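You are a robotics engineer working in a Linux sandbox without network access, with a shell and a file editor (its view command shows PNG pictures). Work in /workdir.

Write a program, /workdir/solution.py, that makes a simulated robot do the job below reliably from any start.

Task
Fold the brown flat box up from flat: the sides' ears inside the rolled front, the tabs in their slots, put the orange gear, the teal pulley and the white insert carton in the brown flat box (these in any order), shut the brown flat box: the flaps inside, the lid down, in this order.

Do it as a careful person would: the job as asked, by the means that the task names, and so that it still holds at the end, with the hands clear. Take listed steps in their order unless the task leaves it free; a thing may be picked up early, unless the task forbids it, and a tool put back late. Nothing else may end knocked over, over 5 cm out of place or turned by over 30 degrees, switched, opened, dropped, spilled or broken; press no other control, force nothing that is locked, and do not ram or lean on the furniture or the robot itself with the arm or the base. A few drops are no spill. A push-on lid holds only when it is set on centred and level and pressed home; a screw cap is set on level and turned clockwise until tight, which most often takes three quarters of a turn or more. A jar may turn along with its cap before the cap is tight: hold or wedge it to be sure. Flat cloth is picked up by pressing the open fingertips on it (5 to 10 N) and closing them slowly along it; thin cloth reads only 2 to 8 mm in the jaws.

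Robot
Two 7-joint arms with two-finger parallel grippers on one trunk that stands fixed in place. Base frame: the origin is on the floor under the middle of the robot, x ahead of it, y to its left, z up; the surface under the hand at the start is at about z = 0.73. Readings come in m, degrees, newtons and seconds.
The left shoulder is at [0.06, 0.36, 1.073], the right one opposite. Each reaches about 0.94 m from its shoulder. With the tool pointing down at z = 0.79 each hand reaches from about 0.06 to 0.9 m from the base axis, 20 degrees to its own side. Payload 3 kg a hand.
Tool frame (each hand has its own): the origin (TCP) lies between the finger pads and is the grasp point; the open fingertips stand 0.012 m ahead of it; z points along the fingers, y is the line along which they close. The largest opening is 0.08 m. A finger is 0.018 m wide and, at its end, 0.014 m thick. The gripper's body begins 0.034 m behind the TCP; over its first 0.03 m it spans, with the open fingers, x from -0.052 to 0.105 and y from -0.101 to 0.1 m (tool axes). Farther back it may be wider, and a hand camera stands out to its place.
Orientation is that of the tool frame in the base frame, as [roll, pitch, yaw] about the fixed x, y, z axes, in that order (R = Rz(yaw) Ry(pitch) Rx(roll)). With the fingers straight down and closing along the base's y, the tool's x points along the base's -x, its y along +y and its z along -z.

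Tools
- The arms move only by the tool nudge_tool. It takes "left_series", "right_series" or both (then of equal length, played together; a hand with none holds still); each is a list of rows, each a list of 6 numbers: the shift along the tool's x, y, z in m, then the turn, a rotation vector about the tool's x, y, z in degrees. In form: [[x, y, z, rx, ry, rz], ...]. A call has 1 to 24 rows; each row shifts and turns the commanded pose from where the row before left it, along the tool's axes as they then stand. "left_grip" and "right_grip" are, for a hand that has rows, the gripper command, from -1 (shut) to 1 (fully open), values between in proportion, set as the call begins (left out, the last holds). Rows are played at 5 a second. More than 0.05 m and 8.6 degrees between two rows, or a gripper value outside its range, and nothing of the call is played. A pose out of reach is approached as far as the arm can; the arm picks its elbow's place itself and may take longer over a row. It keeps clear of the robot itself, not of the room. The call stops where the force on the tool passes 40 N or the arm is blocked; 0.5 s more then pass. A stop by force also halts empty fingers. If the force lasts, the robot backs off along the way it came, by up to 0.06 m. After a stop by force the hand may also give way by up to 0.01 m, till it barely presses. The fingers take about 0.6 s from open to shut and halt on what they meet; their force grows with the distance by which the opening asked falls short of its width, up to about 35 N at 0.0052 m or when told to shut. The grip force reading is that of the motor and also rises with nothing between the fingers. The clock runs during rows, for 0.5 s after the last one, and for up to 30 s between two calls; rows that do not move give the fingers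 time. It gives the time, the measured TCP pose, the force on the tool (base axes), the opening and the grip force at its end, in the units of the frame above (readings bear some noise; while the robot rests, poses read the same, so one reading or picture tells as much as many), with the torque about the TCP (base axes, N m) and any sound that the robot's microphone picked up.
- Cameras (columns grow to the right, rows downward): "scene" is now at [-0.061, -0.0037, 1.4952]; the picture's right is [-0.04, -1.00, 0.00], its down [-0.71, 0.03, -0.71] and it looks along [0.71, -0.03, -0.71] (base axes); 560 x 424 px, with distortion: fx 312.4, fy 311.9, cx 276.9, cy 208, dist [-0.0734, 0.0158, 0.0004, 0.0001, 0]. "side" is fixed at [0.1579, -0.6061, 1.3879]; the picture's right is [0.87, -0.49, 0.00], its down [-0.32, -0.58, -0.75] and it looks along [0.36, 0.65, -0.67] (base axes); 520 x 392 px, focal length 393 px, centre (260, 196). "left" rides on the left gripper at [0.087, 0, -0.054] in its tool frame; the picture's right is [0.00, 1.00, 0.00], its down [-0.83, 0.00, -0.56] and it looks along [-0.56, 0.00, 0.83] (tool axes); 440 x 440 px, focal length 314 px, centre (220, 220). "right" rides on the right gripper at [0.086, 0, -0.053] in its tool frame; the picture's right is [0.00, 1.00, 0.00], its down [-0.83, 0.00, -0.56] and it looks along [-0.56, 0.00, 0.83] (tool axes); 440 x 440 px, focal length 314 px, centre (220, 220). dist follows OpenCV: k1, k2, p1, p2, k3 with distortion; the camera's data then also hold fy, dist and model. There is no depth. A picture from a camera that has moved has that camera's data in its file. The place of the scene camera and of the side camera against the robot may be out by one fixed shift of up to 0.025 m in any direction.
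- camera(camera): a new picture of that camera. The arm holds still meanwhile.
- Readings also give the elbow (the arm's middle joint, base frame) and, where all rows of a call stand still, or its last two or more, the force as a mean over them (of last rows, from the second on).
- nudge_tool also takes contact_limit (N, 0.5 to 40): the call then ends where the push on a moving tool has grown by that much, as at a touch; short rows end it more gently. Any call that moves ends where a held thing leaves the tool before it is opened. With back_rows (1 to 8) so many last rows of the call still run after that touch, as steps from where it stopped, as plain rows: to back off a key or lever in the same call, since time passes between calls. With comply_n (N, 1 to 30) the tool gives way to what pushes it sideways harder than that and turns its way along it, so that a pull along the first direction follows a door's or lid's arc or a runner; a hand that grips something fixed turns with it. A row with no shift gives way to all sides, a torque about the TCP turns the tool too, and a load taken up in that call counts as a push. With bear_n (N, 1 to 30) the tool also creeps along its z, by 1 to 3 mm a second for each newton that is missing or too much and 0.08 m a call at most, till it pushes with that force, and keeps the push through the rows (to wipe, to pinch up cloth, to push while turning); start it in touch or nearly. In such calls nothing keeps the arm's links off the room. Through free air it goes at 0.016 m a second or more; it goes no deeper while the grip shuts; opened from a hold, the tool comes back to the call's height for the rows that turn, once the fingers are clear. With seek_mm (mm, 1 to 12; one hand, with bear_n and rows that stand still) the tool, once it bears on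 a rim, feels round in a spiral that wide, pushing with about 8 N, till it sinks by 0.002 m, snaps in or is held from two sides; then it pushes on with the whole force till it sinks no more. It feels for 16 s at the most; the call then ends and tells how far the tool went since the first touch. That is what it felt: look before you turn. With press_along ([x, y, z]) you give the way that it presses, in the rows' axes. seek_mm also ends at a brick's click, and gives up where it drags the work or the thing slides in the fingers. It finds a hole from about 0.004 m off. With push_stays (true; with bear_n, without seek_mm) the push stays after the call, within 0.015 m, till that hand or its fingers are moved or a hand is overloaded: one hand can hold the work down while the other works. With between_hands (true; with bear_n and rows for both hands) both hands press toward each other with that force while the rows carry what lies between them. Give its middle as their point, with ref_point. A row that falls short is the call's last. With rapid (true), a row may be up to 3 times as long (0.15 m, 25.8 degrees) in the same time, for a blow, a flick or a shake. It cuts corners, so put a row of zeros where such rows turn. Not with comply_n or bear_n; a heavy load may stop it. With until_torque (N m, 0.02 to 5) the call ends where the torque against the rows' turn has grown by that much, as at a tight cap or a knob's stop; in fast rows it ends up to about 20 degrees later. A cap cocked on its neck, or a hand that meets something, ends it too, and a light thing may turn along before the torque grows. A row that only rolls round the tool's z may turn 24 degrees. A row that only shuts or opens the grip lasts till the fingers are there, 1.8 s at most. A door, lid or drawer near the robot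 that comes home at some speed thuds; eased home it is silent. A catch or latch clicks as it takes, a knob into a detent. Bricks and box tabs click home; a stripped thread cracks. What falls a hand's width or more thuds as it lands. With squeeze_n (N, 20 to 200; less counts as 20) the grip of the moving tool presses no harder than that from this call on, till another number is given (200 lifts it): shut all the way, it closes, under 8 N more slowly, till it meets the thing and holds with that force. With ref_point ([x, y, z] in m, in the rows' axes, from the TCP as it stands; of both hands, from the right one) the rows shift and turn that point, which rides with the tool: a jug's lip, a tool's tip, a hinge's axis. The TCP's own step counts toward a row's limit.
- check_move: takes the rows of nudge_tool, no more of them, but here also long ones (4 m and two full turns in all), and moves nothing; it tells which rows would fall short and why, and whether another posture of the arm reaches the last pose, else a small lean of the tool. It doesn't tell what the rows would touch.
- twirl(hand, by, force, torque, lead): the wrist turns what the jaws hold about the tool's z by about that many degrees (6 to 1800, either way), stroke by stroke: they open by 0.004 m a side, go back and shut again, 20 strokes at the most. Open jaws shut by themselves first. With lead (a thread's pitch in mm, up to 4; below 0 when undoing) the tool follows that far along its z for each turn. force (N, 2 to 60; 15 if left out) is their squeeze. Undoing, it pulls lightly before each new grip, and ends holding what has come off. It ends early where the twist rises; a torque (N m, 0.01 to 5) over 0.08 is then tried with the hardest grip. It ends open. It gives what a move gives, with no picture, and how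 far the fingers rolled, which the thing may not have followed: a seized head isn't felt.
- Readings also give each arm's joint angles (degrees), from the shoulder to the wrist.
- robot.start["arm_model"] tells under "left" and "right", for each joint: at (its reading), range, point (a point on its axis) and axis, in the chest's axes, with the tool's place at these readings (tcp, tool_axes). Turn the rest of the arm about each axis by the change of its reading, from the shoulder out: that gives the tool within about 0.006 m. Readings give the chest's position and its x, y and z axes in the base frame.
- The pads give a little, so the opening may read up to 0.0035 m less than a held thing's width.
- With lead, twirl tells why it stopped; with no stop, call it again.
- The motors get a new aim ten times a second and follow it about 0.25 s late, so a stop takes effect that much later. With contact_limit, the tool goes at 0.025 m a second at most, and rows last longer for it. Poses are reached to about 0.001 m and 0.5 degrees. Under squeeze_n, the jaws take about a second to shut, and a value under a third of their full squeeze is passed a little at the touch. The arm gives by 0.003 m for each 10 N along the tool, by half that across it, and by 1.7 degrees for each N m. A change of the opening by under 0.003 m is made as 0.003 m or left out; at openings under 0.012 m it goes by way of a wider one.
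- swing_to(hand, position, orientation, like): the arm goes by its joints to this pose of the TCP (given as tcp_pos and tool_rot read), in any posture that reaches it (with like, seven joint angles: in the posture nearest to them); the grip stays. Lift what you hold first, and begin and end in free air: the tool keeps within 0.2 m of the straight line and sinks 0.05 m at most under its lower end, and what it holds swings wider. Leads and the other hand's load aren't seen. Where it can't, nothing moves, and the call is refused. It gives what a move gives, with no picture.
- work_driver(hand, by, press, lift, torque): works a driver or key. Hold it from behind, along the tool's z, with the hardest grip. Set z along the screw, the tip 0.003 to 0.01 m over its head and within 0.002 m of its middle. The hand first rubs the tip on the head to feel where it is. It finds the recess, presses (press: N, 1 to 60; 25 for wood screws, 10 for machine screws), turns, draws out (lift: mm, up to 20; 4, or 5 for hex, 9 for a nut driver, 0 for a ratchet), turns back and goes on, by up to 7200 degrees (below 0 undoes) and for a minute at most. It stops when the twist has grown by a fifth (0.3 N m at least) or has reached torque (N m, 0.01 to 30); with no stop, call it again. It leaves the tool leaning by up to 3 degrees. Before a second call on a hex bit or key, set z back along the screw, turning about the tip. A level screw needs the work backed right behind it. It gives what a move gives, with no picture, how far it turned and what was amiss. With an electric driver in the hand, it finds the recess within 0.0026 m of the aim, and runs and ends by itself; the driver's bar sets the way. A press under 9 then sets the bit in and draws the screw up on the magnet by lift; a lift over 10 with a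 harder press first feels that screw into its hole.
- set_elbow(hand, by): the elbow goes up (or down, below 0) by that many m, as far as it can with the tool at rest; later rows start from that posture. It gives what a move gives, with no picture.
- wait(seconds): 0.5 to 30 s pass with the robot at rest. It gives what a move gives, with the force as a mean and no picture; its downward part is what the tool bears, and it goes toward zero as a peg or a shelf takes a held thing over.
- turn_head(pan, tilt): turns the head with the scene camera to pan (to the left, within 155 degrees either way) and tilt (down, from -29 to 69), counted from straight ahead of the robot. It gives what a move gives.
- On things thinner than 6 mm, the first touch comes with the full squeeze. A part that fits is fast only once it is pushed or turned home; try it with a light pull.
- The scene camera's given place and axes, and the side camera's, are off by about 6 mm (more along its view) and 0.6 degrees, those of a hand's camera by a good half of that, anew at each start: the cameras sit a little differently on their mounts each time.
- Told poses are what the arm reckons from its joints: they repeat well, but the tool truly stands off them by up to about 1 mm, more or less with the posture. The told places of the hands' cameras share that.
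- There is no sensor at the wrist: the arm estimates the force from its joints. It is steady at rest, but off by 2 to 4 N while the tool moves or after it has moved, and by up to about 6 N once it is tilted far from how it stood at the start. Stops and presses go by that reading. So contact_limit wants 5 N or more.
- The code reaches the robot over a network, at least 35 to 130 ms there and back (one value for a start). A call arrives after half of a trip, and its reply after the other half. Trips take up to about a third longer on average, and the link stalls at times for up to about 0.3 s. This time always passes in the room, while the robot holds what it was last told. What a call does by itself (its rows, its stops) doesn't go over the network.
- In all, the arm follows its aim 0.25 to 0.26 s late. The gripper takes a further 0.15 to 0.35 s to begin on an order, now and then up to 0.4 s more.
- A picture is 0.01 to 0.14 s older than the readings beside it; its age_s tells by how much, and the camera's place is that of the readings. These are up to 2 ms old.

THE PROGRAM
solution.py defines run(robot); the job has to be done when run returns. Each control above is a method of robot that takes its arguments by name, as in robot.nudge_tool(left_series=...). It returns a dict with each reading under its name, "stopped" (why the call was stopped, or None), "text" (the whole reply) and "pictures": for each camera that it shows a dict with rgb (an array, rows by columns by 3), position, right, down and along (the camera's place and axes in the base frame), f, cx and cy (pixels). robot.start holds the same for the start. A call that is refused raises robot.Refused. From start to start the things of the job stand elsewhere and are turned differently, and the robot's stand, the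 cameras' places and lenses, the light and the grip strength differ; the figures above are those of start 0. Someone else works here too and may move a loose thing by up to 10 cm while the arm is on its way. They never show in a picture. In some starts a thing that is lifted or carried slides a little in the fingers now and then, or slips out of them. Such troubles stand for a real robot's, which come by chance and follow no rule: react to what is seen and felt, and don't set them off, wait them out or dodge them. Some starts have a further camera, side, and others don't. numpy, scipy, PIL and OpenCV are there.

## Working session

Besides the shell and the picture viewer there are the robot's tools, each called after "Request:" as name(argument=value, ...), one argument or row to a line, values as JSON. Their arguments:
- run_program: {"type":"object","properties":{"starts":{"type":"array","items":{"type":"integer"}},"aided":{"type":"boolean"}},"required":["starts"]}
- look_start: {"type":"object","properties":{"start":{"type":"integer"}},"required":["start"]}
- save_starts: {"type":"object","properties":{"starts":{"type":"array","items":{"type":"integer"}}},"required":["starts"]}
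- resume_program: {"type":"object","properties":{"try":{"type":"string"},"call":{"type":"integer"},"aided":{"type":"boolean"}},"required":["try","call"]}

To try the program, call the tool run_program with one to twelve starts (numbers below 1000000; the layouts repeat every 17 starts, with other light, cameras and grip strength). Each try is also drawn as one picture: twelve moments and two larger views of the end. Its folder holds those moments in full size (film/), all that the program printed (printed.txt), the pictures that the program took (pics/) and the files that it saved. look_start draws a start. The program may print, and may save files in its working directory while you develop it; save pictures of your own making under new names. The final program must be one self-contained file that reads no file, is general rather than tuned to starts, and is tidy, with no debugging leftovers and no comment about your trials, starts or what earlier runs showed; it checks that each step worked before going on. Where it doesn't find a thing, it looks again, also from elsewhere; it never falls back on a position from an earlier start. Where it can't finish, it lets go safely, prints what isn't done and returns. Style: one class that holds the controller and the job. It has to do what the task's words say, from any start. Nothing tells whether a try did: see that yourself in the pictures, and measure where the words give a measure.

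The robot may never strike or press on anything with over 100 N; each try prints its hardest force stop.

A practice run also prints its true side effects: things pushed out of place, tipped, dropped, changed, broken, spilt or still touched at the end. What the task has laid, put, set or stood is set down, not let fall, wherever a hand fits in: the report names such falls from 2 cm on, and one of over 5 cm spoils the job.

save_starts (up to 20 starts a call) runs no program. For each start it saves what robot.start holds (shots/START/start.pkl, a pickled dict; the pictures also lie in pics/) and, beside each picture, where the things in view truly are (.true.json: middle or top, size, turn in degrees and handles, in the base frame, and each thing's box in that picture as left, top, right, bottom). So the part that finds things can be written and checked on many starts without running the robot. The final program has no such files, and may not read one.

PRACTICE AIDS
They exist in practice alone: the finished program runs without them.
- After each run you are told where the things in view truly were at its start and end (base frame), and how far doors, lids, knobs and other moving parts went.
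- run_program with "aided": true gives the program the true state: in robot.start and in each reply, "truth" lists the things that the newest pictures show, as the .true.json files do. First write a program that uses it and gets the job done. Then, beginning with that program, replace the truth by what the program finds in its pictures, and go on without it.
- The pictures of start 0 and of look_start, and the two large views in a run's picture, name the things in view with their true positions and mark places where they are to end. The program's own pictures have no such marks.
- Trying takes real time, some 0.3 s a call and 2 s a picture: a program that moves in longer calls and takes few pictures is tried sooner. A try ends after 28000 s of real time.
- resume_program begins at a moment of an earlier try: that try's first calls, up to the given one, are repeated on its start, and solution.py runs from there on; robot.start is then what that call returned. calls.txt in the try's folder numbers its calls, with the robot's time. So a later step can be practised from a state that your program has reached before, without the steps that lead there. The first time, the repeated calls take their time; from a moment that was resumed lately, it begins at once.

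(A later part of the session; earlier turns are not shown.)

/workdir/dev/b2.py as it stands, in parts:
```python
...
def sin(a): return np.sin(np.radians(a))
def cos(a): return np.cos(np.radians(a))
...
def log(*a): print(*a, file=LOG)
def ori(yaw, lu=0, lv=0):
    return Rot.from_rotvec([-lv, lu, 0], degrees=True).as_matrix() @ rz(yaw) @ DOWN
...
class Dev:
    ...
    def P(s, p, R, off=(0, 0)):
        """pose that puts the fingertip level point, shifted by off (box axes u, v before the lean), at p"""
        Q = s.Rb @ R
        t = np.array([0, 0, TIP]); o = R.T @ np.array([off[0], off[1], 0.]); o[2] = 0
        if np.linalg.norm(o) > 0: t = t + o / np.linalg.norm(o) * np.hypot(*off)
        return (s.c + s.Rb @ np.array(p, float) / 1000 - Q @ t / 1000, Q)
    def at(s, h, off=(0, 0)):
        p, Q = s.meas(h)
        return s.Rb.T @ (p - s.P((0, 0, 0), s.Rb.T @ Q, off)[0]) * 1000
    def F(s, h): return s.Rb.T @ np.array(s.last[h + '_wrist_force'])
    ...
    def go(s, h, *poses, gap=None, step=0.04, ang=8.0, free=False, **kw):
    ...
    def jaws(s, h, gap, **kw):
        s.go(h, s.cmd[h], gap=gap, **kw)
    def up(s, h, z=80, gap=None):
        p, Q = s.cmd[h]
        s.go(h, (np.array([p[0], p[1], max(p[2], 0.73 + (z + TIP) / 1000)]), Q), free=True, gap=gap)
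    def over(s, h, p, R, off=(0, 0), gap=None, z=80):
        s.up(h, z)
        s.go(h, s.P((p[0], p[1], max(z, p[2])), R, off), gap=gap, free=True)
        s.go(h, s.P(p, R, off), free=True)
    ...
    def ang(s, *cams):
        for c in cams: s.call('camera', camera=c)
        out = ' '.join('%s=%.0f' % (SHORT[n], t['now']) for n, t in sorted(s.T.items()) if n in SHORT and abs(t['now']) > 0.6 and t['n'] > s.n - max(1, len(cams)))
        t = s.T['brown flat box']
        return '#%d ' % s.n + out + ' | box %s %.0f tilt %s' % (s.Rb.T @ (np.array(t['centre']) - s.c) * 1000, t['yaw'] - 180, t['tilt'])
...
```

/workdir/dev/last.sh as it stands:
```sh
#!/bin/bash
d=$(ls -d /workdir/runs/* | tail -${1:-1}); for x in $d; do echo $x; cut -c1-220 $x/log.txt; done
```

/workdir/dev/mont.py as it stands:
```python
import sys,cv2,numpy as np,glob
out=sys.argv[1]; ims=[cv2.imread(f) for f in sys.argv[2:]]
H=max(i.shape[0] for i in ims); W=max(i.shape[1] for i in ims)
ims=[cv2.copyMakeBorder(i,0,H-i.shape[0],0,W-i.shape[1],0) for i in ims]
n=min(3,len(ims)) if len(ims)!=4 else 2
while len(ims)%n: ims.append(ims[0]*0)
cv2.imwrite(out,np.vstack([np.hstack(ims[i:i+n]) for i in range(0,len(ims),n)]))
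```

```bash
cd /workdir
cat > dev/t1.py <<'E'
class Job(Dev):
    def main(b, h=L):
        def p(pad, z, gap, lean=0): return b.P((0, pad, z), ori(0, 0, lean), (0, -gap / 2))     # pad: the inner finger's pad
        def st(*t): log(*t, b.at(h, (0, -g / 2)), b.F(h), '%.1f %.0f' % (b.last[h + '_grip_width'] * 1000, b.last[h + '_grip_force']), b.ang()[:90], [k + str(b.last[k]) for k in b.last if 'sound' in k or 'hear' in k])
        g = 38
        b.over(h, (0, 204 + 14 + g / 2, 8), ori(0), gap=g)
        b.go(h, p(202, 8, g), p(192, 26, g), p(174, 50, g), p(139, 72, g, 10), p(104, 76, g, 15), step=0.008); st('a')
        for v, z in ((70, 74), (55, 70), (44, 64), (47, 64), (50, 64), (50, 58), (50.5, 52), (51.5, 46), (53, 41)):
            b.go(h, p(v, z, g, 15), step=0.004); st('roll', v, z)
        for phi, lean in ((35, 12), (50, 8), (62, 4), (72, 0), (82, 0), (90, 0)):
            pad, z = 80.1 - 33 * cos(phi) - 1.5 * sin(phi), 54 - 33 * sin(phi) + 1.5 * cos(phi)
            g = 90 - pad if phi < 90 else 7
            b.go(h, p(pad, z, g, lean), gap=g, step=0.003); st(' pinch', phi)
        log(b.last['text'][:600])
        log('end', b.ang('scene', 'left', 'right', 'side'))
E
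cat dev/b2.py dev/t1.py > solution.py
```

```text
(no output)
```

Request:
resume_program(
  try="027_start11",
  call=130,
  aided=true,
)

```text
start 11: the program ran to its end; ended at 273 s after 18 calls; force stops 1, the hardest at 40 N; side effects: parts box front is still touched; parts box roll is still touched; parts box inner is still touched; parts box lid is still touched; picture: runs/028_start11/film.png
truly, at the start (base frame, m): brown flat box middle [0.605, -0.07, 0.731], turned -174.0 degrees; orange gear middle [0.524, 0.178, 0.741], turned 11.0 degrees; brown flat box inside top [0.605, -0.072, 0.733], turned -174.0 degrees; teal pulley middle [0.607, 0.193, 0.74], turned 3.0 degrees; white insert carton middle [0.776, 0.18, 0.74], turned -62.0 degrees; brown flat box back wall middle [0.617, -0.182, 0.731], turned to -0.0 degrees (shut 90.0, open 0.0); brown flat box right back ear middle [0.506, -0.194, 0.731], turned to 0.0 degrees (shut 90.0, open 0.0); brown flat box right side middle [0.493, -0.083, 0.731], turned to 0.0 degrees (shut 90.0, open 0.0); brown flat box lid middle [0.629, -0.288, 0.731], turned to 0.0 degrees (shut 90.0, open 0.0); brown flat box right lid wing middle [0.528, -0.303, 0.731], turned to 0.0 degrees (shut 90.0, open 0.0); brown flat box left back ear middle [0.729, -0.169, 0.731], turned to 0.0 degrees (shut 90.0, open 0.0); brown flat box left side middle [0.716, -0.058, 0.731], turned to 0.0 degrees (shut 90.0, open 0.0); brown flat box left lid wing middle [0.731, -0.28, 0.731], turned to 0.0 degrees (shut 90.0, open 0.0); brown flat box front wall middle [0.593, 0.041, 0.731], turned to -0.0 degrees (shut 90.0, open 0.0); brown flat box inner wall middle [0.586, 0.098, 0.731], turned to -0.0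 degrees (shut 90.0, open 0.0); brown flat box right front ear middle [0.481, 0.029, 0.731], turned to -0.0 degrees (shut 90.0, open 0.0)
truly, at the end (base frame, m): brown flat box middle [0.606, -0.07, 0.731], turned -174.0 degrees; orange gear middle [0.524, 0.178, 0.741], turned 11.0 degrees; brown flat box inside top [0.606, -0.071, 0.733], turned -174.0 degrees; teal pulley middle [0.607, 0.193, 0.74], turned 3.0 degrees; white insert carton middle [0.776, 0.18, 0.74], turned -62.0 degrees; brown flat box inner wall middle [0.6, -0.014, 0.79], turned to 40.5 degrees (shut 90.0, open 0.0); brown flat box wall top middle [0.597, 0.013, 0.785], turned to 41.7 degrees (shut 90.0, open 0.0); brown flat box lid middle [0.631, -0.288, 0.731], turned to 0.0 degrees (shut 90.0, open 0.0); brown flat box front wall middle [0.597, 0.016, 0.757], turned to 91.3 degrees (shut 90.0, open 0.0); brown flat box left front ear middle [0.658, 0.017, 0.761], turned to 96.5 degrees (shut 90.0, open 0.0); brown flat box right front ear middle [0.536, 0.002, 0.761], turned to 97.3 degrees (shut 90.0, open 0.0); brown flat box back wall middle [0.619, -0.181, 0.731], turned to -0.0 degrees (shut 90.0, open 0.0); brown flat box left lid wing middle [0.732, -0.279, 0.732], turned to 0.1 degrees (shut 90.0, open 0.0); brown flat box right lid wing middle [0.53, -0.302, 0.732], turned to 0.1 degrees (shut 90.0, open 0.0); brown flat box left back ear middle [0.678, -0.147, 0.761], turned to 86.2 degrees (shut 90.0, open 0.0); brown flat box right back ear middle [0.554, -0.161, 0.761], turned to 86.0 degrees (shut 90.0, open 0.0)
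truly, parts that move: brown flat box back wall turns from 90 (shut) to 0 (open) degrees: -0 at the start, -0.3 to 0.7 on the way, -0 at the end; brown flat box right back ear turns from 90 (shut) to 0 (open) degrees: 0 at the start, -9.2 to 146.3 on the way, 86 at the end; brown flat box right side turns from 90 (shut) to 0 (open) degrees: 0 at the start, 0 to 140.5 on the way, 83.3 at the end; brown flat box lid turns from 90 (shut) to 0 (open) degrees: 0 at the start, 0 to 0.2 on the way, 0 at the end; brown flat box right lid wing turns from 90 (shut) to 0 (open) degrees: 0 at the start, 0 to 0.1 on the way, 0.1 at the end; brown flat box left back ear turns from 90 (shut) to 0 (open) degrees: 0 at the start, -6.3 to 146.2 on the way, 86.2 at the end; brown flat box left side turns from 90 (shut) to 0 (open) degrees: 0 at the start, 0 to 138.8 on the way, 81.5 at the end; brown flat box left lid wing turns from 90 (shut) to 0 (open) degrees: 0 at the start, 0 to 0.1 on the way, 0.1 at the end
```

```bash
cd /workdir; dev/last.sh | sed 's/fbe=86 //;s/nbe=86 //' | grep -v -e '^left_' -e '^right_' -e '^chest'
```

```text
/workdir/runs/028_start11
a [ -0.4 103.9  77.2] [0.5 4.  2.9] 39.5 0 #5 FW=64 IW=39 ffe=86 nfe=86 WT=26 | box [0. 0. 1.] -353 tilt 0 []
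roll 70 74 [-0.3 70.8 74.3] [-2.9  5.7  1.4] 39.4 0 #6 FW=91 IW=33 ffe=93 nfe=93 WT=23 | box [0. 0. 1.] -353 tilt 0 []
roll 55 70 [ 0.8 56.1 70.6] [-0.7  5.8  2.7] 39.2 0 #7 BW=1 FW=92 IW=39 ffe=105 nfe=107 WT=30 | box [0. 0. 3.] -353 tilt 1 []
roll 44 64 [ 0.8 45.5 66.5] [-2.   7.7  5.8] 39.6 0 #8 FW=93 IW=39 ffe=108 FS=82 nfe=112 WT=36 | box [0. 0. 1.] -353 tilt 0 []
roll 47 64 [ 0.9 46.1 66.5] [-2.1  3.1  5.3] 39.8 0 #9 FW=92 IW=40 ffe=104 FS=82 nfe=106 WT=36 | box [0. 0. 1.] -353 tilt 0 []
roll 50 64 [ 0.9 48.7 66.6] [-0.2  0.8  4.3] 37.2 2 #10 FW=91 IW=41 ffe=94 nfe=94 WT=36 | box [0. 0. 2.] -353 tilt 0 []
roll 50 58 [ 1.2 48.6 65.6] [-2.5  1.8 13.1] 37.2 2 #11 FW=91 IW=41 ffe=95 nfe=96 WT=37 | box [0. 0. 1.] -353 tilt 0 []
roll 50.5 52 [ 1.7 49.2 61.8] [-3.8  3.4 19.9] 37.1 1 #12 FW=92 IW=42 ffe=102 FS=82 nfe=104 WT=40 | box [0. 0. 1.] -353 tilt 0 []
roll 51.5 46 [ 1.7 49.1 61.6] [-7.8  2.8 30.9] 37.0 0 #13 FW=92 IW=42 ffe=103 FS=82 nfe=105 WT=40 | box [0. 0. 1.] -353 tilt 0 []
STOP 14 stopped in row 2 (left hand): the force on the tool passed its limit at 40 N (the readings are from after the stop); the commanded pose is now the mea
ABORT #18 FW=91 IW=40 ffe=96 nfe=97 WT=42 | box [ 0.9 -1.1  1. ] -354 tilt 0
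```

```bash
cd /workdir; python3 - <<'E'
s=open('dev/t1.py').read()
s=s.replace("g = 38\n","g = 52\n").replace("((70, 74), (55, 70), (44, 64), (47, 64), (50, 64), (50, 58), (50.5, 52), (51.5, 46), (53, 41))","((70, 74), (55, 70), (42, 63), (47, 63), (50, 63), (50, 57), (50.5, 51), (51.5, 45), (53, 40))")
open('dev/t1.py','w').write(s)
E
cat dev/b2.py dev/t1.py > solution.py
```

```text
(no output)
```

Request:
resume_program(
  try="027_start11",
  call=130,
  aided=true,
)

```text
start 11: the program ran to its end; ended at 279 s after 24 calls; force stops 0; side effects: parts box front is still touched; parts box inner is still touched; parts box lid is still touched; picture: runs/029_start11/film.png
truly, at the start (base frame, m): brown flat box middle [0.605, -0.07, 0.731], turned -174.0 degrees; orange gear middle [0.524, 0.178, 0.741], turned 11.0 degrees; brown flat box inside top [0.605, -0.072, 0.733], turned -174.0 degrees; teal pulley middle [0.607, 0.193, 0.74], turned 3.0 degrees; white insert carton middle [0.776, 0.18, 0.74], turned -62.0 degrees; brown flat box back wall middle [0.617, -0.182, 0.731], turned to -0.0 degrees (shut 90.0, open 0.0); brown flat box right back ear middle [0.506, -0.194, 0.731], turned to 0.0 degrees (shut 90.0, open 0.0); brown flat box right side middle [0.493, -0.083, 0.731], turned to 0.0 degrees (shut 90.0, open 0.0); brown flat box lid middle [0.629, -0.288, 0.731], turned to 0.0 degrees (shut 90.0, open 0.0); brown flat box right lid wing middle [0.528, -0.303, 0.731], turned to 0.0 degrees (shut 90.0, open 0.0); brown flat box left back ear middle [0.729, -0.169, 0.731], turned to 0.0 degrees (shut 90.0, open 0.0); brown flat box left side middle [0.716, -0.058, 0.731], turned to 0.0 degrees (shut 90.0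, open 0.0); brown flat box left lid wing middle [0.731, -0.28, 0.731], turned to 0.0 degrees (shut 90.0, open 0.0); brown flat box front wall middle [0.593, 0.041, 0.731], turned to -0.0 degrees (shut 90.0, open 0.0); brown flat box inner wall middle [0.586, 0.098, 0.731], turned to -0.0 degrees (shut 90.0, open 0.0); brown flat box right front ear middle [0.481, 0.029, 0.731], turned to -0.0 degrees (shut 90.0, open 0.0)
truly, at the end (base frame, m): brown flat box middle [0.605, -0.069, 0.731], turned -173.0 degrees; orange gear middle [0.524, 0.178, 0.741], turned 11.0 degrees; brown flat box inside top [0.605, -0.07, 0.733], turned -173.0 degrees; teal pulley middle [0.607, 0.193, 0.74], turned 3.0 degrees; white insert carton middle [0.776, 0.18, 0.74], turned -62.0 degrees; brown flat box inner wall middle [0.596, 0.01, 0.761], turned to 122.8 degrees (shut 90.0, open 0.0); brown flat box front wall middle [0.595, 0.017, 0.757], turned to 90.5 degrees (shut 90.0, open 0.0); brown flat box wall top middle [0.595, 0.014, 0.785], turned to 52.3 degrees (shut 90.0, open 0.0); brown flat box lid middle [0.63, -0.287, 0.731], turned to 0.0 degrees (shut 90.0, open 0.0); brown flat box right front ear middle [0.537, 0.007, 0.758], turned to 90.0 degrees (shut 90.0, open 0.0); brown flat box back wall middle [0.618, -0.18, 0.731], turned to -0.0 degrees (shut 90.0, open 0.0); brown flat box left lid wing middle [0.731, -0.278, 0.732], turned to 0.1 degrees (shut 90.0, open 0.0); brown flat box right lid wing middle [0.529, -0.302, 0.732], turned to 0.1 degrees (shut 90.0, open 0.0); brown flat box left back ear middle [0.673, -0.146, 0.758], turned to 86.2 degrees (shut 90.0, open 0.0); brown flat box right side middle [0.518, -0.079, 0.757], turned to 87.3 degrees (shut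 90.0, open 0.0); brown flat box right back ear middle [0.556, -0.16, 0.758], turned to 86.0 degrees (shut 90.0, open 0.0)
truly, parts that move: brown flat box back wall turns from 90 (shut) to 0 (open) degrees: -0 at the start, -0.1 to 0.3 on the way, -0 at the end; brown flat box right back ear turns from 90 (shut) to 0 (open) degrees: 0 at the start, 0 to 86 on the way, 86 at the end; brown flat box right side turns from 90 (shut) to 0 (open) degrees: 0 at the start, 0 to 87.3 on the way, 87.3 at the end; brown flat box lid turns from 90 (shut) to 0 (open) degrees: 0 at the start, 0 to 0.1 on the way, 0 at the end; brown flat box right lid wing turns from 90 (shut) to 0 (open) degrees: 0 at the start, 0 to 0.1 on the way, 0.1 at the end; brown flat box left back ear turns from 90 (shut) to 0 (open) degrees: 0 at the start, 0 to 86.3 on the way, 86.2 at the end; brown flat box left side turns from 90 (shut) to 0 (open) degrees: 0 at the start, 0 to 85.7 on the way, 85.7 at the end; brown flat box left lid wing turns from 90 (shut) to 0 (open) degrees: 0 at the start, 0 to 0.1 on the way, 0.1 at the end
```

```bash
cd /workdir; dev/last.sh | sed 's/fbe=86 //;s/nbe=86 //' | grep -v -e '^left_' -e '^right_' -e '^chest'
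```

```text
/workdir/runs/029_start11
a [ -0.5 104.5  76.8] [-0.3  4.5  3.5] 51.5 0 #5 FW=63 IW=39 ffe=86 nfe=86 WT=26 | box [0. 0. 1.] -353 tilt 0 []
roll 70 74 [-0.7 70.3 73.7] [-1.9  3.7  2.2] 51.6 0 #6 FW=91 IW=34 ffe=92 nfe=92 WT=23 | box [0. 0. 2.] -353 tilt 0 []
roll 55 70 [-0.1 56.6 70.1] [-0.5  5.2  2. ] 51.2 0 #7 FW=92 IW=38 ffe=105 nfe=107 WT=30 | box [0. 0. 2.] -353 tilt 0 []
roll 42 63 [-0.2 42.6 64.2] [-0.6  4.9  3.6] 51.4 0 #8 FW=92 IW=39 ffe=106 nfe=108 NS=82 WT=40 | box [0. 0. 2.] -353 tilt 0 []
roll 47 63 [-0.3 45.3 64.6] [ 0.6 -0.5  3.1] 51.8 1 #9 FW=90 IW=41 ffe=94 nfe=94 WT=40 | box [0. 0. 2.] -353 tilt 0 []
roll 50 63 [-0.5 49.2 64.4] [ 0.  -0.7  3.5] 51.8 1 #10 FW=86 IW=42 ffe=89 nfe=89 WT=43 | box [0. 0. 2.] -353 tilt 0 []
roll 50 57 [-0.2 49.5 58.8] [-0.4 -0.7  5.6] 51.8 2 #11 FW=85 IW=46 ffe=88 nfe=89 WT=49 | box [0. 0. 2.] -353 tilt 0 []
roll 50.5 51 [-0.3 49.1 53.4] [-1.5 -0.8  5.2] 52.0 2 #12 FW=86 IW=57 ffe=89 nfe=89 NS=82 WT=45 | box [0. 0. 1.] -353 tilt 0 []
roll 51.5 45 [-0.3 49.9 46.9] [-0.4 -1.1  5.8] 52.1 2 #13 FW=87 IW=72 ffe=89 nfe=89 NS=82 WT=40 | box [0. 0. 2.] -353 tilt 0 []
roll 53 40 [-0.4 51.2 42.4] [ 0.8 -3.6  6.7] 52.2 2 #14 FW=87 IW=81 ffe=89 nfe=89 NS=83 WT=38 | box [0. 0. 2.] -353 tilt 0 []
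 pinch 35 [-0.2 51.8 38.6] [-0.5  2.   4.8] 39.1 0 #15 FW=89 IW=86 ffe=90 FS=83 nfe=90 NS=83 WT=37 | box [0. 0. 1.] -353 tilt 0 []
 pinch 50 [-0.  56.8 33.9] [-2.1  0.4  8.5] 32.9 6 #16 FW=88 IW=98 ffe=89 FS=84 nfe=89 NS=84 WT=36 | box [0. 0. 1.] -353 tilt 0 []
 pinch 62 [ 0.1 61.5 30.3] [ 0.6 -3.8  8.5] 28.6 13 #17 FW=89 IW=105 ffe=89 FS=85 nfe=89 NS=85 WT=37 | box [0. 0. 2.] -353 tilt 0 []
 pinch 72 [-0.2 66.9 27.5] [ 2.8 -0.7  9.2] 23.4 15 #18 FW=89 IW=112 ffe=90 FS=86 nfe=90 NS=86 WT=40 | box [0. 0. 1.] -353 tilt 0 []
 pinch 82 [-0.2 71.5 25.3] [ 2.5 -2.6  8.1] 19.0 15 #19 FW=90 IW=115 ffe=90 nfe=90 NS=86 WT=45 | box [0. 0. 1.] -353 tilt 0 []
 pinch 90 [-0.4 79.  22.8] [1.  2.6 6.3] 12.4 13 #20 FW=90 IW=122 ffe=90 nfe=90 NS=87 WT=50 | box [0. 0. 1.] -353 tilt 0 []
time: 278.9
end #24 FW=90 IW=123 ffe=90 nfe=90 NS=87 WT=52 | box [0. 0. 1.] -353 tilt 0
```

```bash
cd /workdir
cp dev/t1.py dev/roll1.py; tail -7 runs/029_start11/calls.txt
cat > dev/t1.py <<'E'
class Job(Dev):
    def main(b, h=L):
        def st(*t): log(*t, b.at(h), b.F(h), '%.1f %.0f' % (b.last[h + '_grip_width'] * 1000, b.last[h + '_grip_force']), b.ang()[:90], [k + str(b.last[k]) for k in b.last if k[:4] not in ('left','righ','ches','stop','text','time','trut','pict','head')])
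        b.jaws(h, 0, squeeze_n=20); st('20')
        b.jaws(h, 0, squeeze_n=200); st('35')
        q, Q = b.cmd[h]
        for k in range(1, 5):
            b.go(h, (q - [0, 0, 0.002 * k], Q), step=0.001); st('down', k)
        b.jaws(h, 30); st('open'); b.up(h); st('up')
        log('end', b.ang('scene', 'left', 'right', 'side'))
E
cat dev/b2.py dev/t1.py > solution.py
```

```text
148 277.1 s nudge_tool
149 278.0 s nudge_tool
150 278.9 s nudge_tool
151 278.9 s camera
152 279.0 s camera
153 279.1 s camera
154 279.2 s camera
```

Request:
resume_program(
  try="029_start11",
  call=150,
  aided=true,
)

```text
start 11: the program ran to its end; ended at 288 s after 13 calls; force stops 1, the hardest at 40 N; side effects: parts box front is still touched; parts box inner is still touched; parts box lid is still touched; picture: runs/030_start11/film.png
truly, at the start (base frame, m): brown flat box middle [0.605, -0.07, 0.731], turned -174.0 degrees; orange gear middle [0.524, 0.178, 0.741], turned 11.0 degrees; brown flat box inside top [0.605, -0.072, 0.733], turned -174.0 degrees; teal pulley middle [0.607, 0.193, 0.74], turned 3.0 degrees; white insert carton middle [0.776, 0.18, 0.74], turned -62.0 degrees; brown flat box back wall middle [0.617, -0.182, 0.731], turned to -0.0 degrees (shut 90.0, open 0.0); brown flat box right back ear middle [0.506, -0.194, 0.731], turned to 0.0 degrees (shut 90.0, open 0.0); brown flat box right side middle [0.493, -0.083, 0.731], turned to 0.0 degrees (shut 90.0, open 0.0); brown flat box lid middle [0.629, -0.288, 0.731], turned to 0.0 degrees (shut 90.0, open 0.0); brown flat box right lid wing middle [0.528, -0.303, 0.731], turned to 0.0 degrees (shut 90.0, open 0.0); brown flat box left back ear middle [0.729, -0.169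, 0.731], turned to 0.0 degrees (shut 90.0, open 0.0); brown flat box left side middle [0.716, -0.058, 0.731], turned to 0.0 degrees (shut 90.0, open 0.0); brown flat box left lid wing middle [0.731, -0.28, 0.731], turned to 0.0 degrees (shut 90.0, open 0.0); brown flat box front wall middle [0.593, 0.041, 0.731], turned to -0.0 degrees (shut 90.0, open 0.0); brown flat box inner wall middle [0.586, 0.098, 0.731], turned to -0.0 degrees (shut 90.0, open 0.0); brown flat box right front ear middle [0.481, 0.029, 0.731], turned to -0.0 degrees (shut 90.0, open 0.0)
truly, at the end (base frame, m): brown flat box middle [0.605, -0.059, 0.748], turned -174.0 degrees; orange gear middle [0.524, 0.178, 0.741], turned 11.0 degrees; brown flat box inside top [0.605, -0.06, 0.749], turned -174.0 degrees; teal pulley middle [0.607, 0.193, 0.74], turned 3.0 degrees; white insert carton middle [0.776, 0.18, 0.74], turned -62.0 degrees; brown flat box inner wall middle [0.598, 0.002, 0.798], turned to 98.1 degrees (shut 90.0, open 0.0); brown flat box wall top middle [0.596, 0.021, 0.814], turned to 37.2 degrees (shut 90.0, open 0.0); brown flat box front wall middle [0.595, 0.025, 0.786], turned to 85.8 degrees (shut 90.0, open 0.0); brown flat box lid middle [0.629, -0.275, 0.731], turned to 4.7 degrees (shut 90.0, open 0.0); brown flat box right front ear middle [0.538, 0.013, 0.787], turned to 89.2 degrees (shut 90.0, open 0.0); brown flat box back wall middle [0.617, -0.169, 0.734], turned to 3.7 degrees (shut 90.0, open 0.0); brown flat box left lid wing middle [0.731, -0.267, 0.732], turned to 0.2 degrees (shut 90.0, open 0.0); brown flat box right lid wing middle [0.528, -0.29, 0.732], turned to 0.2 degrees (shut 90.0, open 0.0); brown flat box right side middle [0.518, -0.072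, 0.774], turned to 87.4 degrees (shut 90.0, open 0.0); brown flat box left side middle [0.692, -0.052, 0.774], turned to 87.4 degrees (shut 90.0, open 0.0); brown flat box lid flap middle [0.641, -0.377, 0.732], turned to 1.0 degrees (shut 90.0, open 0.0)
truly, parts that move: brown flat box back wall turns from 90 (shut) to 0 (open) degrees: -0 at the start, -0.1 to 3.7 on the way, 3.7 at the end; brown flat box right back ear turns from 90 (shut) to 0 (open) degrees: 0 at the start, 0 to 86 on the way, 86 at the end; brown flat box right side turns from 90 (shut) to 0 (open) degrees: 0 at the start, 0 to 87.7 on the way, 87.4 at the end; brown flat box lid turns from 90 (shut) to 0 (open) degrees: 0 at the start, 0 to 4.9 on the way, 4.7 at the end; brown flat box right lid wing turns from 90 (shut) to 0 (open) degrees: 0 at the start, 0 to 0.2 on the way, 0.2 at the end; brown flat box left back ear turns from 90 (shut) to 0 (open) degrees: 0 at the start, 0 to 86.3 on the way, 86.2 at the end; brown flat box left side turns from 90 (shut) to 0 (open) degrees: 0 at the start, 0 to 87.4 on the way, 87.4 at the end; brown flat box left lid wing turns from 90 (shut) to 0 (open) degrees: 0 at the start, 0 to 0.2 on the way, 0.2 at the end
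```

```bash
cd /workdir; dev/last.sh | sed 's/fbe=86 //;s/nbe=86 //' | grep -v -e '^left_' -e '^right_' -e '^chest'; python3 dev/mont.py v/m.png $(ls runs/030_start11/pics/*.png | tail -4)
```

```text
/workdir/runs/030_start11
20 [-0.1 83.6 22.2] [1.4 3.1 4.3] 9.7 16 #2 FW=91 IW=122 ffe=90 nfe=90 NS=88 WT=55 | box [0. 0. 1.] -353 tilt 0 []
35 [-0.1 84.  21.9] [1.5 2.8 4.6] 8.8 37 #3 FW=91 IW=122 ffe=90 nfe=90 WT=57 | box [0. 0. 2.] -353 tilt 0 []
down 1 [-0.1 84.  21.8] [-0.2  5.6  9.4] 8.8 37 #4 FW=91 IW=122 ffe=90 nfe=90 WT=58 | box [0. 0. 1.] -353 tilt 0 []
down 2 [-0.1 84.  21.8] [-1.8  6.7 13.2] 8.8 37 #5 FW=90 IW=121 ffe=90 nfe=90 WT=58 | box [0. 0. 1.] -353 tilt 0 []
down 3 [-0.1 84.  21.7] [-4.   8.7 18.1] 8.8 37 #6 FW=90 IW=121 ffe=90 nfe=90 WT=58 | box [0. 0. 1.] -353 tilt 0 []
down 4 [-0.1 84.  21.7] [-7.1 10.5 24.1] 8.8 37 #7 FW=90 IW=121 ffe=90 nfe=90 WT=59 | box [0. 0. 1.] -353 tilt 0 []
open [-1.1 81.4 11.9] [-0.8 -1.1 -1. ] 30.1 2 #8 FW=89 IW=113 ffe=90 nfe=90 NS=88 WT=50 | box [0. 0. 2.] -353 tilt 0 []
STOP 9 stopped in row 2 (right hand): the force on the tool passed its limit at 40 N (the readings are from after the stop); the commanded pose is now the me
ABORT #13 BW=4 FW=86 IW=98 ffe=89 FS=87 LID=5 flap=1 nfe=89 NS=87 WT=37 | box [ 1.3 10.9 18. ] -354 tilt 8
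```

View /workdir/v/m.png

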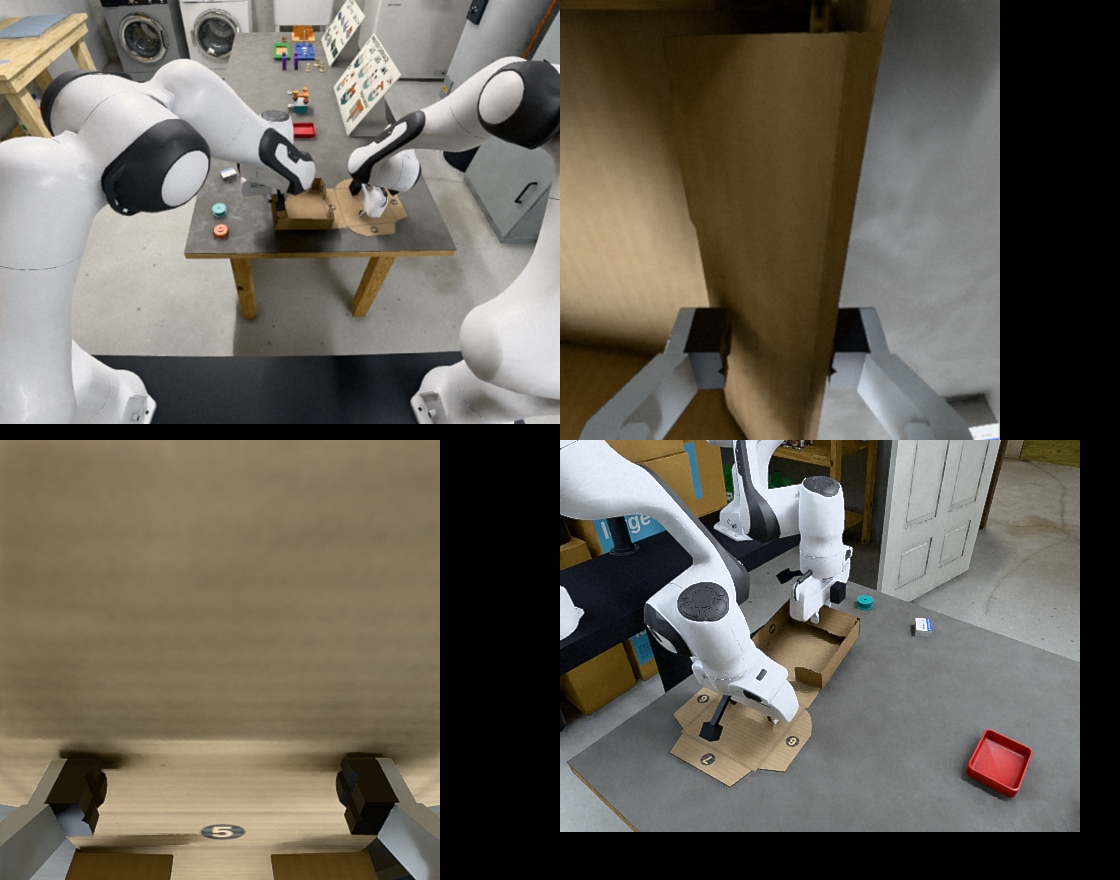

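```bash
cd /workdir; cat > dev/t1.py <<'E'
class Job(Dev):
    def main(b, h=L):
        def st(*t): log(*t, b.at(h), b.F(h), '%.1f %.0f' % (b.last[h + '_grip_width'] * 1000, b.last[h + '_grip_force']), b.ang()[:90], [k + str(b.last[k]) for k in b.last if k[:4] not in ('left','righ','ches','stop','text','time','trut','pict','head')])
        b.jaws(h, 14); st('14')
        for z in (16, 12, 9, 6, 3, 0):
            b.go(h, b.P((0, 82, z), ori(0)), step=0.002); st('down', z)
        b.jaws(h, 0, squeeze_n=20); st('20')
        b.jaws(h, 0, squeeze_n=200); st('35')
        b.jaws(h, 16); st('open')
        b.go(h, b.P((0, 82, 14), ori(0)), step=0.004); st('up')
        b.jaws(h, 30); st('open')
        log('end', b.ang('scene', 'left', 'right', 'side'))
E
cat dev/b2.py dev/t1.py > solution.py
```

```text
(no output)
```

Request:
resume_program(
  try="029_start11",
  call=150,
  aided=true,
)

```text
start 11: the program ran to its end; ended at 295 s after 17 calls; force stops 0; side effects: parts box lid is still touched; picture: runs/031_start11/film.png
truly, at the start (base frame, m): brown flat box middle [0.605, -0.07, 0.731], turned -174.0 degrees; orange gear middle [0.524, 0.178, 0.741], turned 11.0 degrees; brown flat box inside top [0.605, -0.072, 0.733], turned -174.0 degrees; teal pulley middle [0.607, 0.193, 0.74], turned 3.0 degrees; white insert carton middle [0.776, 0.18, 0.74], turned -62.0 degrees; brown flat box back wall middle [0.617, -0.182, 0.731], turned to -0.0 degrees (shut 90.0, open 0.0); brown flat box right back ear middle [0.506, -0.194, 0.731], turned to 0.0 degrees (shut 90.0, open 0.0); brown flat box right side middle [0.493, -0.083, 0.731], turned to 0.0 degrees (shut 90.0, open 0.0); brown flat box lid middle [0.629, -0.288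, 0.731], turned to 0.0 degrees (shut 90.0, open 0.0); brown flat box right lid wing middle [0.528, -0.303, 0.731], turned to 0.0 degrees (shut 90.0, open 0.0); brown flat box left back ear middle [0.729, -0.169, 0.731], turned to 0.0 degrees (shut 90.0, open 0.0); brown flat box left side middle [0.716, -0.058, 0.731], turned to 0.0 degrees (shut 90.0, open 0.0); brown flat box left lid wing middle [0.731, -0.28, 0.731], turned to 0.0 degrees (shut 90.0, open 0.0); brown flat box front wall middle [0.593, 0.041, 0.731], turned to -0.0 degrees (shut 90.0, open 0.0); brown flat box inner wall middle [0.586, 0.098, 0.731], turned to -0.0 degrees (shut 90.0, open 0.0); brown flat box right front ear middle [0.481, 0.029, 0.731], turned to -0.0 degrees (shut 90.0, open 0.0)
truly, at the end (base frame, m): brown flat box middle [0.605, -0.069, 0.732], turned -173.0 degrees; orange gear middle [0.524, 0.178, 0.741], turned 11.0 degrees; brown flat box inside top [0.605, -0.07, 0.733], turned -173.0 degrees; teal pulley middle [0.607, 0.193, 0.74], turned 3.0 degrees; white insert carton middle [0.776, 0.18, 0.74], turned -62.0 degrees; brown flat box inner wall middle [0.596, 0.01, 0.758], turned to 96.8 degrees (shut 90.0, open 0.0); brown flat box front wall middle [0.595, 0.018, 0.757], turned to 89.5 degrees (shut 90.0, open 0.0); brown flat box wall top middle [0.596, 0.014, 0.783], turned to 82.3 degrees (shut 90.0, open 0.0); brown flat box lid middle [0.63, -0.287, 0.731], turned to 0.0 degrees (shut 90.0, open 0.0); brown flat box right front ear middle [0.538, 0.008, 0.758], turned to 89.6 degrees (shut 90.0, open 0.0); brown flat box back wall middle [0.618, -0.18, 0.731], turned to -0.0 degrees (shut 90.0, open 0.0); brown flat box left lid wing middle [0.731, -0.278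, 0.732], turned to 0.1 degrees (shut 90.0, open 0.0); brown flat box right lid wing middle [0.529, -0.301, 0.732], turned to 0.1 degrees (shut 90.0, open 0.0); brown flat box right side middle [0.519, -0.079, 0.757], turned to 88.9 degrees (shut 90.0, open 0.0); brown flat box left back ear middle [0.673, -0.147, 0.758], turned to 86.2 degrees (shut 90.0, open 0.0); brown flat box right back ear middle [0.557, -0.16, 0.758], turned to 86.0 degrees (shut 90.0, open 0.0)
truly, parts that move: brown flat box back wall turns from 90 (shut) to 0 (open) degrees: -0 at the start, -1.5 to -0 on the way, -0 at the end; brown flat box right back ear turns from 90 (shut) to 0 (open) degrees: 0 at the start, 0 to 86 on the way, 86 at the end; brown flat box right side turns from 90 (shut) to 0 (open) degrees: 0 at the start, 0 to 88.9 on the way, 88.9 at the end; brown flat box lid turns from 90 (shut) to 0 (open) degrees: 0 at the start, 0 to 1.2 on the way, 0 at the end; brown flat box right lid wing turns from 90 (shut) to 0 (open) degrees: 0 at the start, 0 to 0.1 on the way, 0.1 at the end; brown flat box left back ear turns from 90 (shut) to 0 (open) degrees: 0 at the start, 0 to 86.2 on the way, 86.2 at the end; brown flat box left side turns from 90 (shut) to 0 (open) degrees: 0 at the start, 0 to 87.6 on the way, 87.6 at the end; brown flat box left lid wing turns from 90 (shut) to 0 (open) degrees: 0 at the start, 0 to 0.1 on the way, 0.1 at the end
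```

```bash
cd /workdir; dev/last.sh | sed 's/fbe=86 //;s/nbe=86 //'
```

```text
/workdir/runs/031_start11
14 [ 0.  81.8 22.7] [ 1.8 -1.3 -0.6] 12.6 7 #2 FW=90 IW=123 nfe=90 NS=88 WT=49 | box [0. 0. 2.] -353 tilt 0 []
down 16 [-1.  82.  14.6] [ 1.8 -0.4  2.6] 15.5 1 #3 FW=90 IW=120 nfe=90 NS=88 WT=51 | box [0. 0. 2.] -353 tilt 0 []
down 12 [-1.  81.5 11.3] [ 2.  -1.   3.4] 15.5 1 #4 FW=90 IW=120 nfe=90 NS=88 WT=51 | box [0. 0. 2.] -353 tilt 0 []
down 9 [-0.7 81.3 11.2] [-1.   1.3 10.2] 15.4 1 #5 FW=90 IW=120 FS=88 nfe=90 NS=88 WT=51 | box [0. 0. 2.] -353 tilt 0 []
down 6 [-0.4 83.9 10.7] [-4.9  7.4 16.6] 9.2 17 #6 BW=-2 FW=90 IW=121 LID=1 nfe=90 NS=88 WT=58 | box [0. 0. 2.] -353 tilt 0 []
down 3 [-0.1 82.   9.6] [-6.8  5.7 20.3] 14.5 0 #7 FW=90 IW=106 nfe=90 NS=88 WT=69 | box [0. 0. 1.] -353 tilt 0 []
down 0 [ 0.  81.9  9.5] [-9.7  7.6 26.3] 14.4 0 #8 FW=90 IW=105 nfe=90 NS=88 WT=69 | box [0. 0. 1.] -353 tilt 0 []
20 [-0.  81.7  9.5] [-9.4  8.3 27.3] 12.6 17 #9 FW=90 IW=106 nfe=90 NS=88 WT=69 | box [0. 0. 1.] -353 tilt 0 []
35 [ 0.2 83.9  9.4] [-9.9 10.8 28.6] 9.2 37 #10 FW=90 IW=108 nfe=90 NS=88 WT=72 | box [0. 0. 2.] -353 tilt 0 []
open [ 0.2 82.4  8.2] [-8.1  7.3 25.5] 16.2 0 #11 FW=91 IW=97 nfe=90 NS=89 WT=82 | box [0. 0. 1.] -353 tilt 0 ['heardclick, click']
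up [-0.9 82.1 11.5] [ 0.3  1.6 -0.3] 16.2 0 #12 FW=90 IW=97 nfe=90 NS=89 WT=82 | box [0. 0. 2.] -353 tilt 0 []
open [-1.2 82.2 11.9] [ 0.4  1.1 -0.6] 30.2 0 #13 FW=90 IW=97 nfe=90 NS=89 WT=82 | box [0. 0. 2.] -353 tilt 0 []
end #17 FW=90 IW=97 nfe=90 NS=89 WT=82 | box [0. 0. 2.] -353 tilt 0
```

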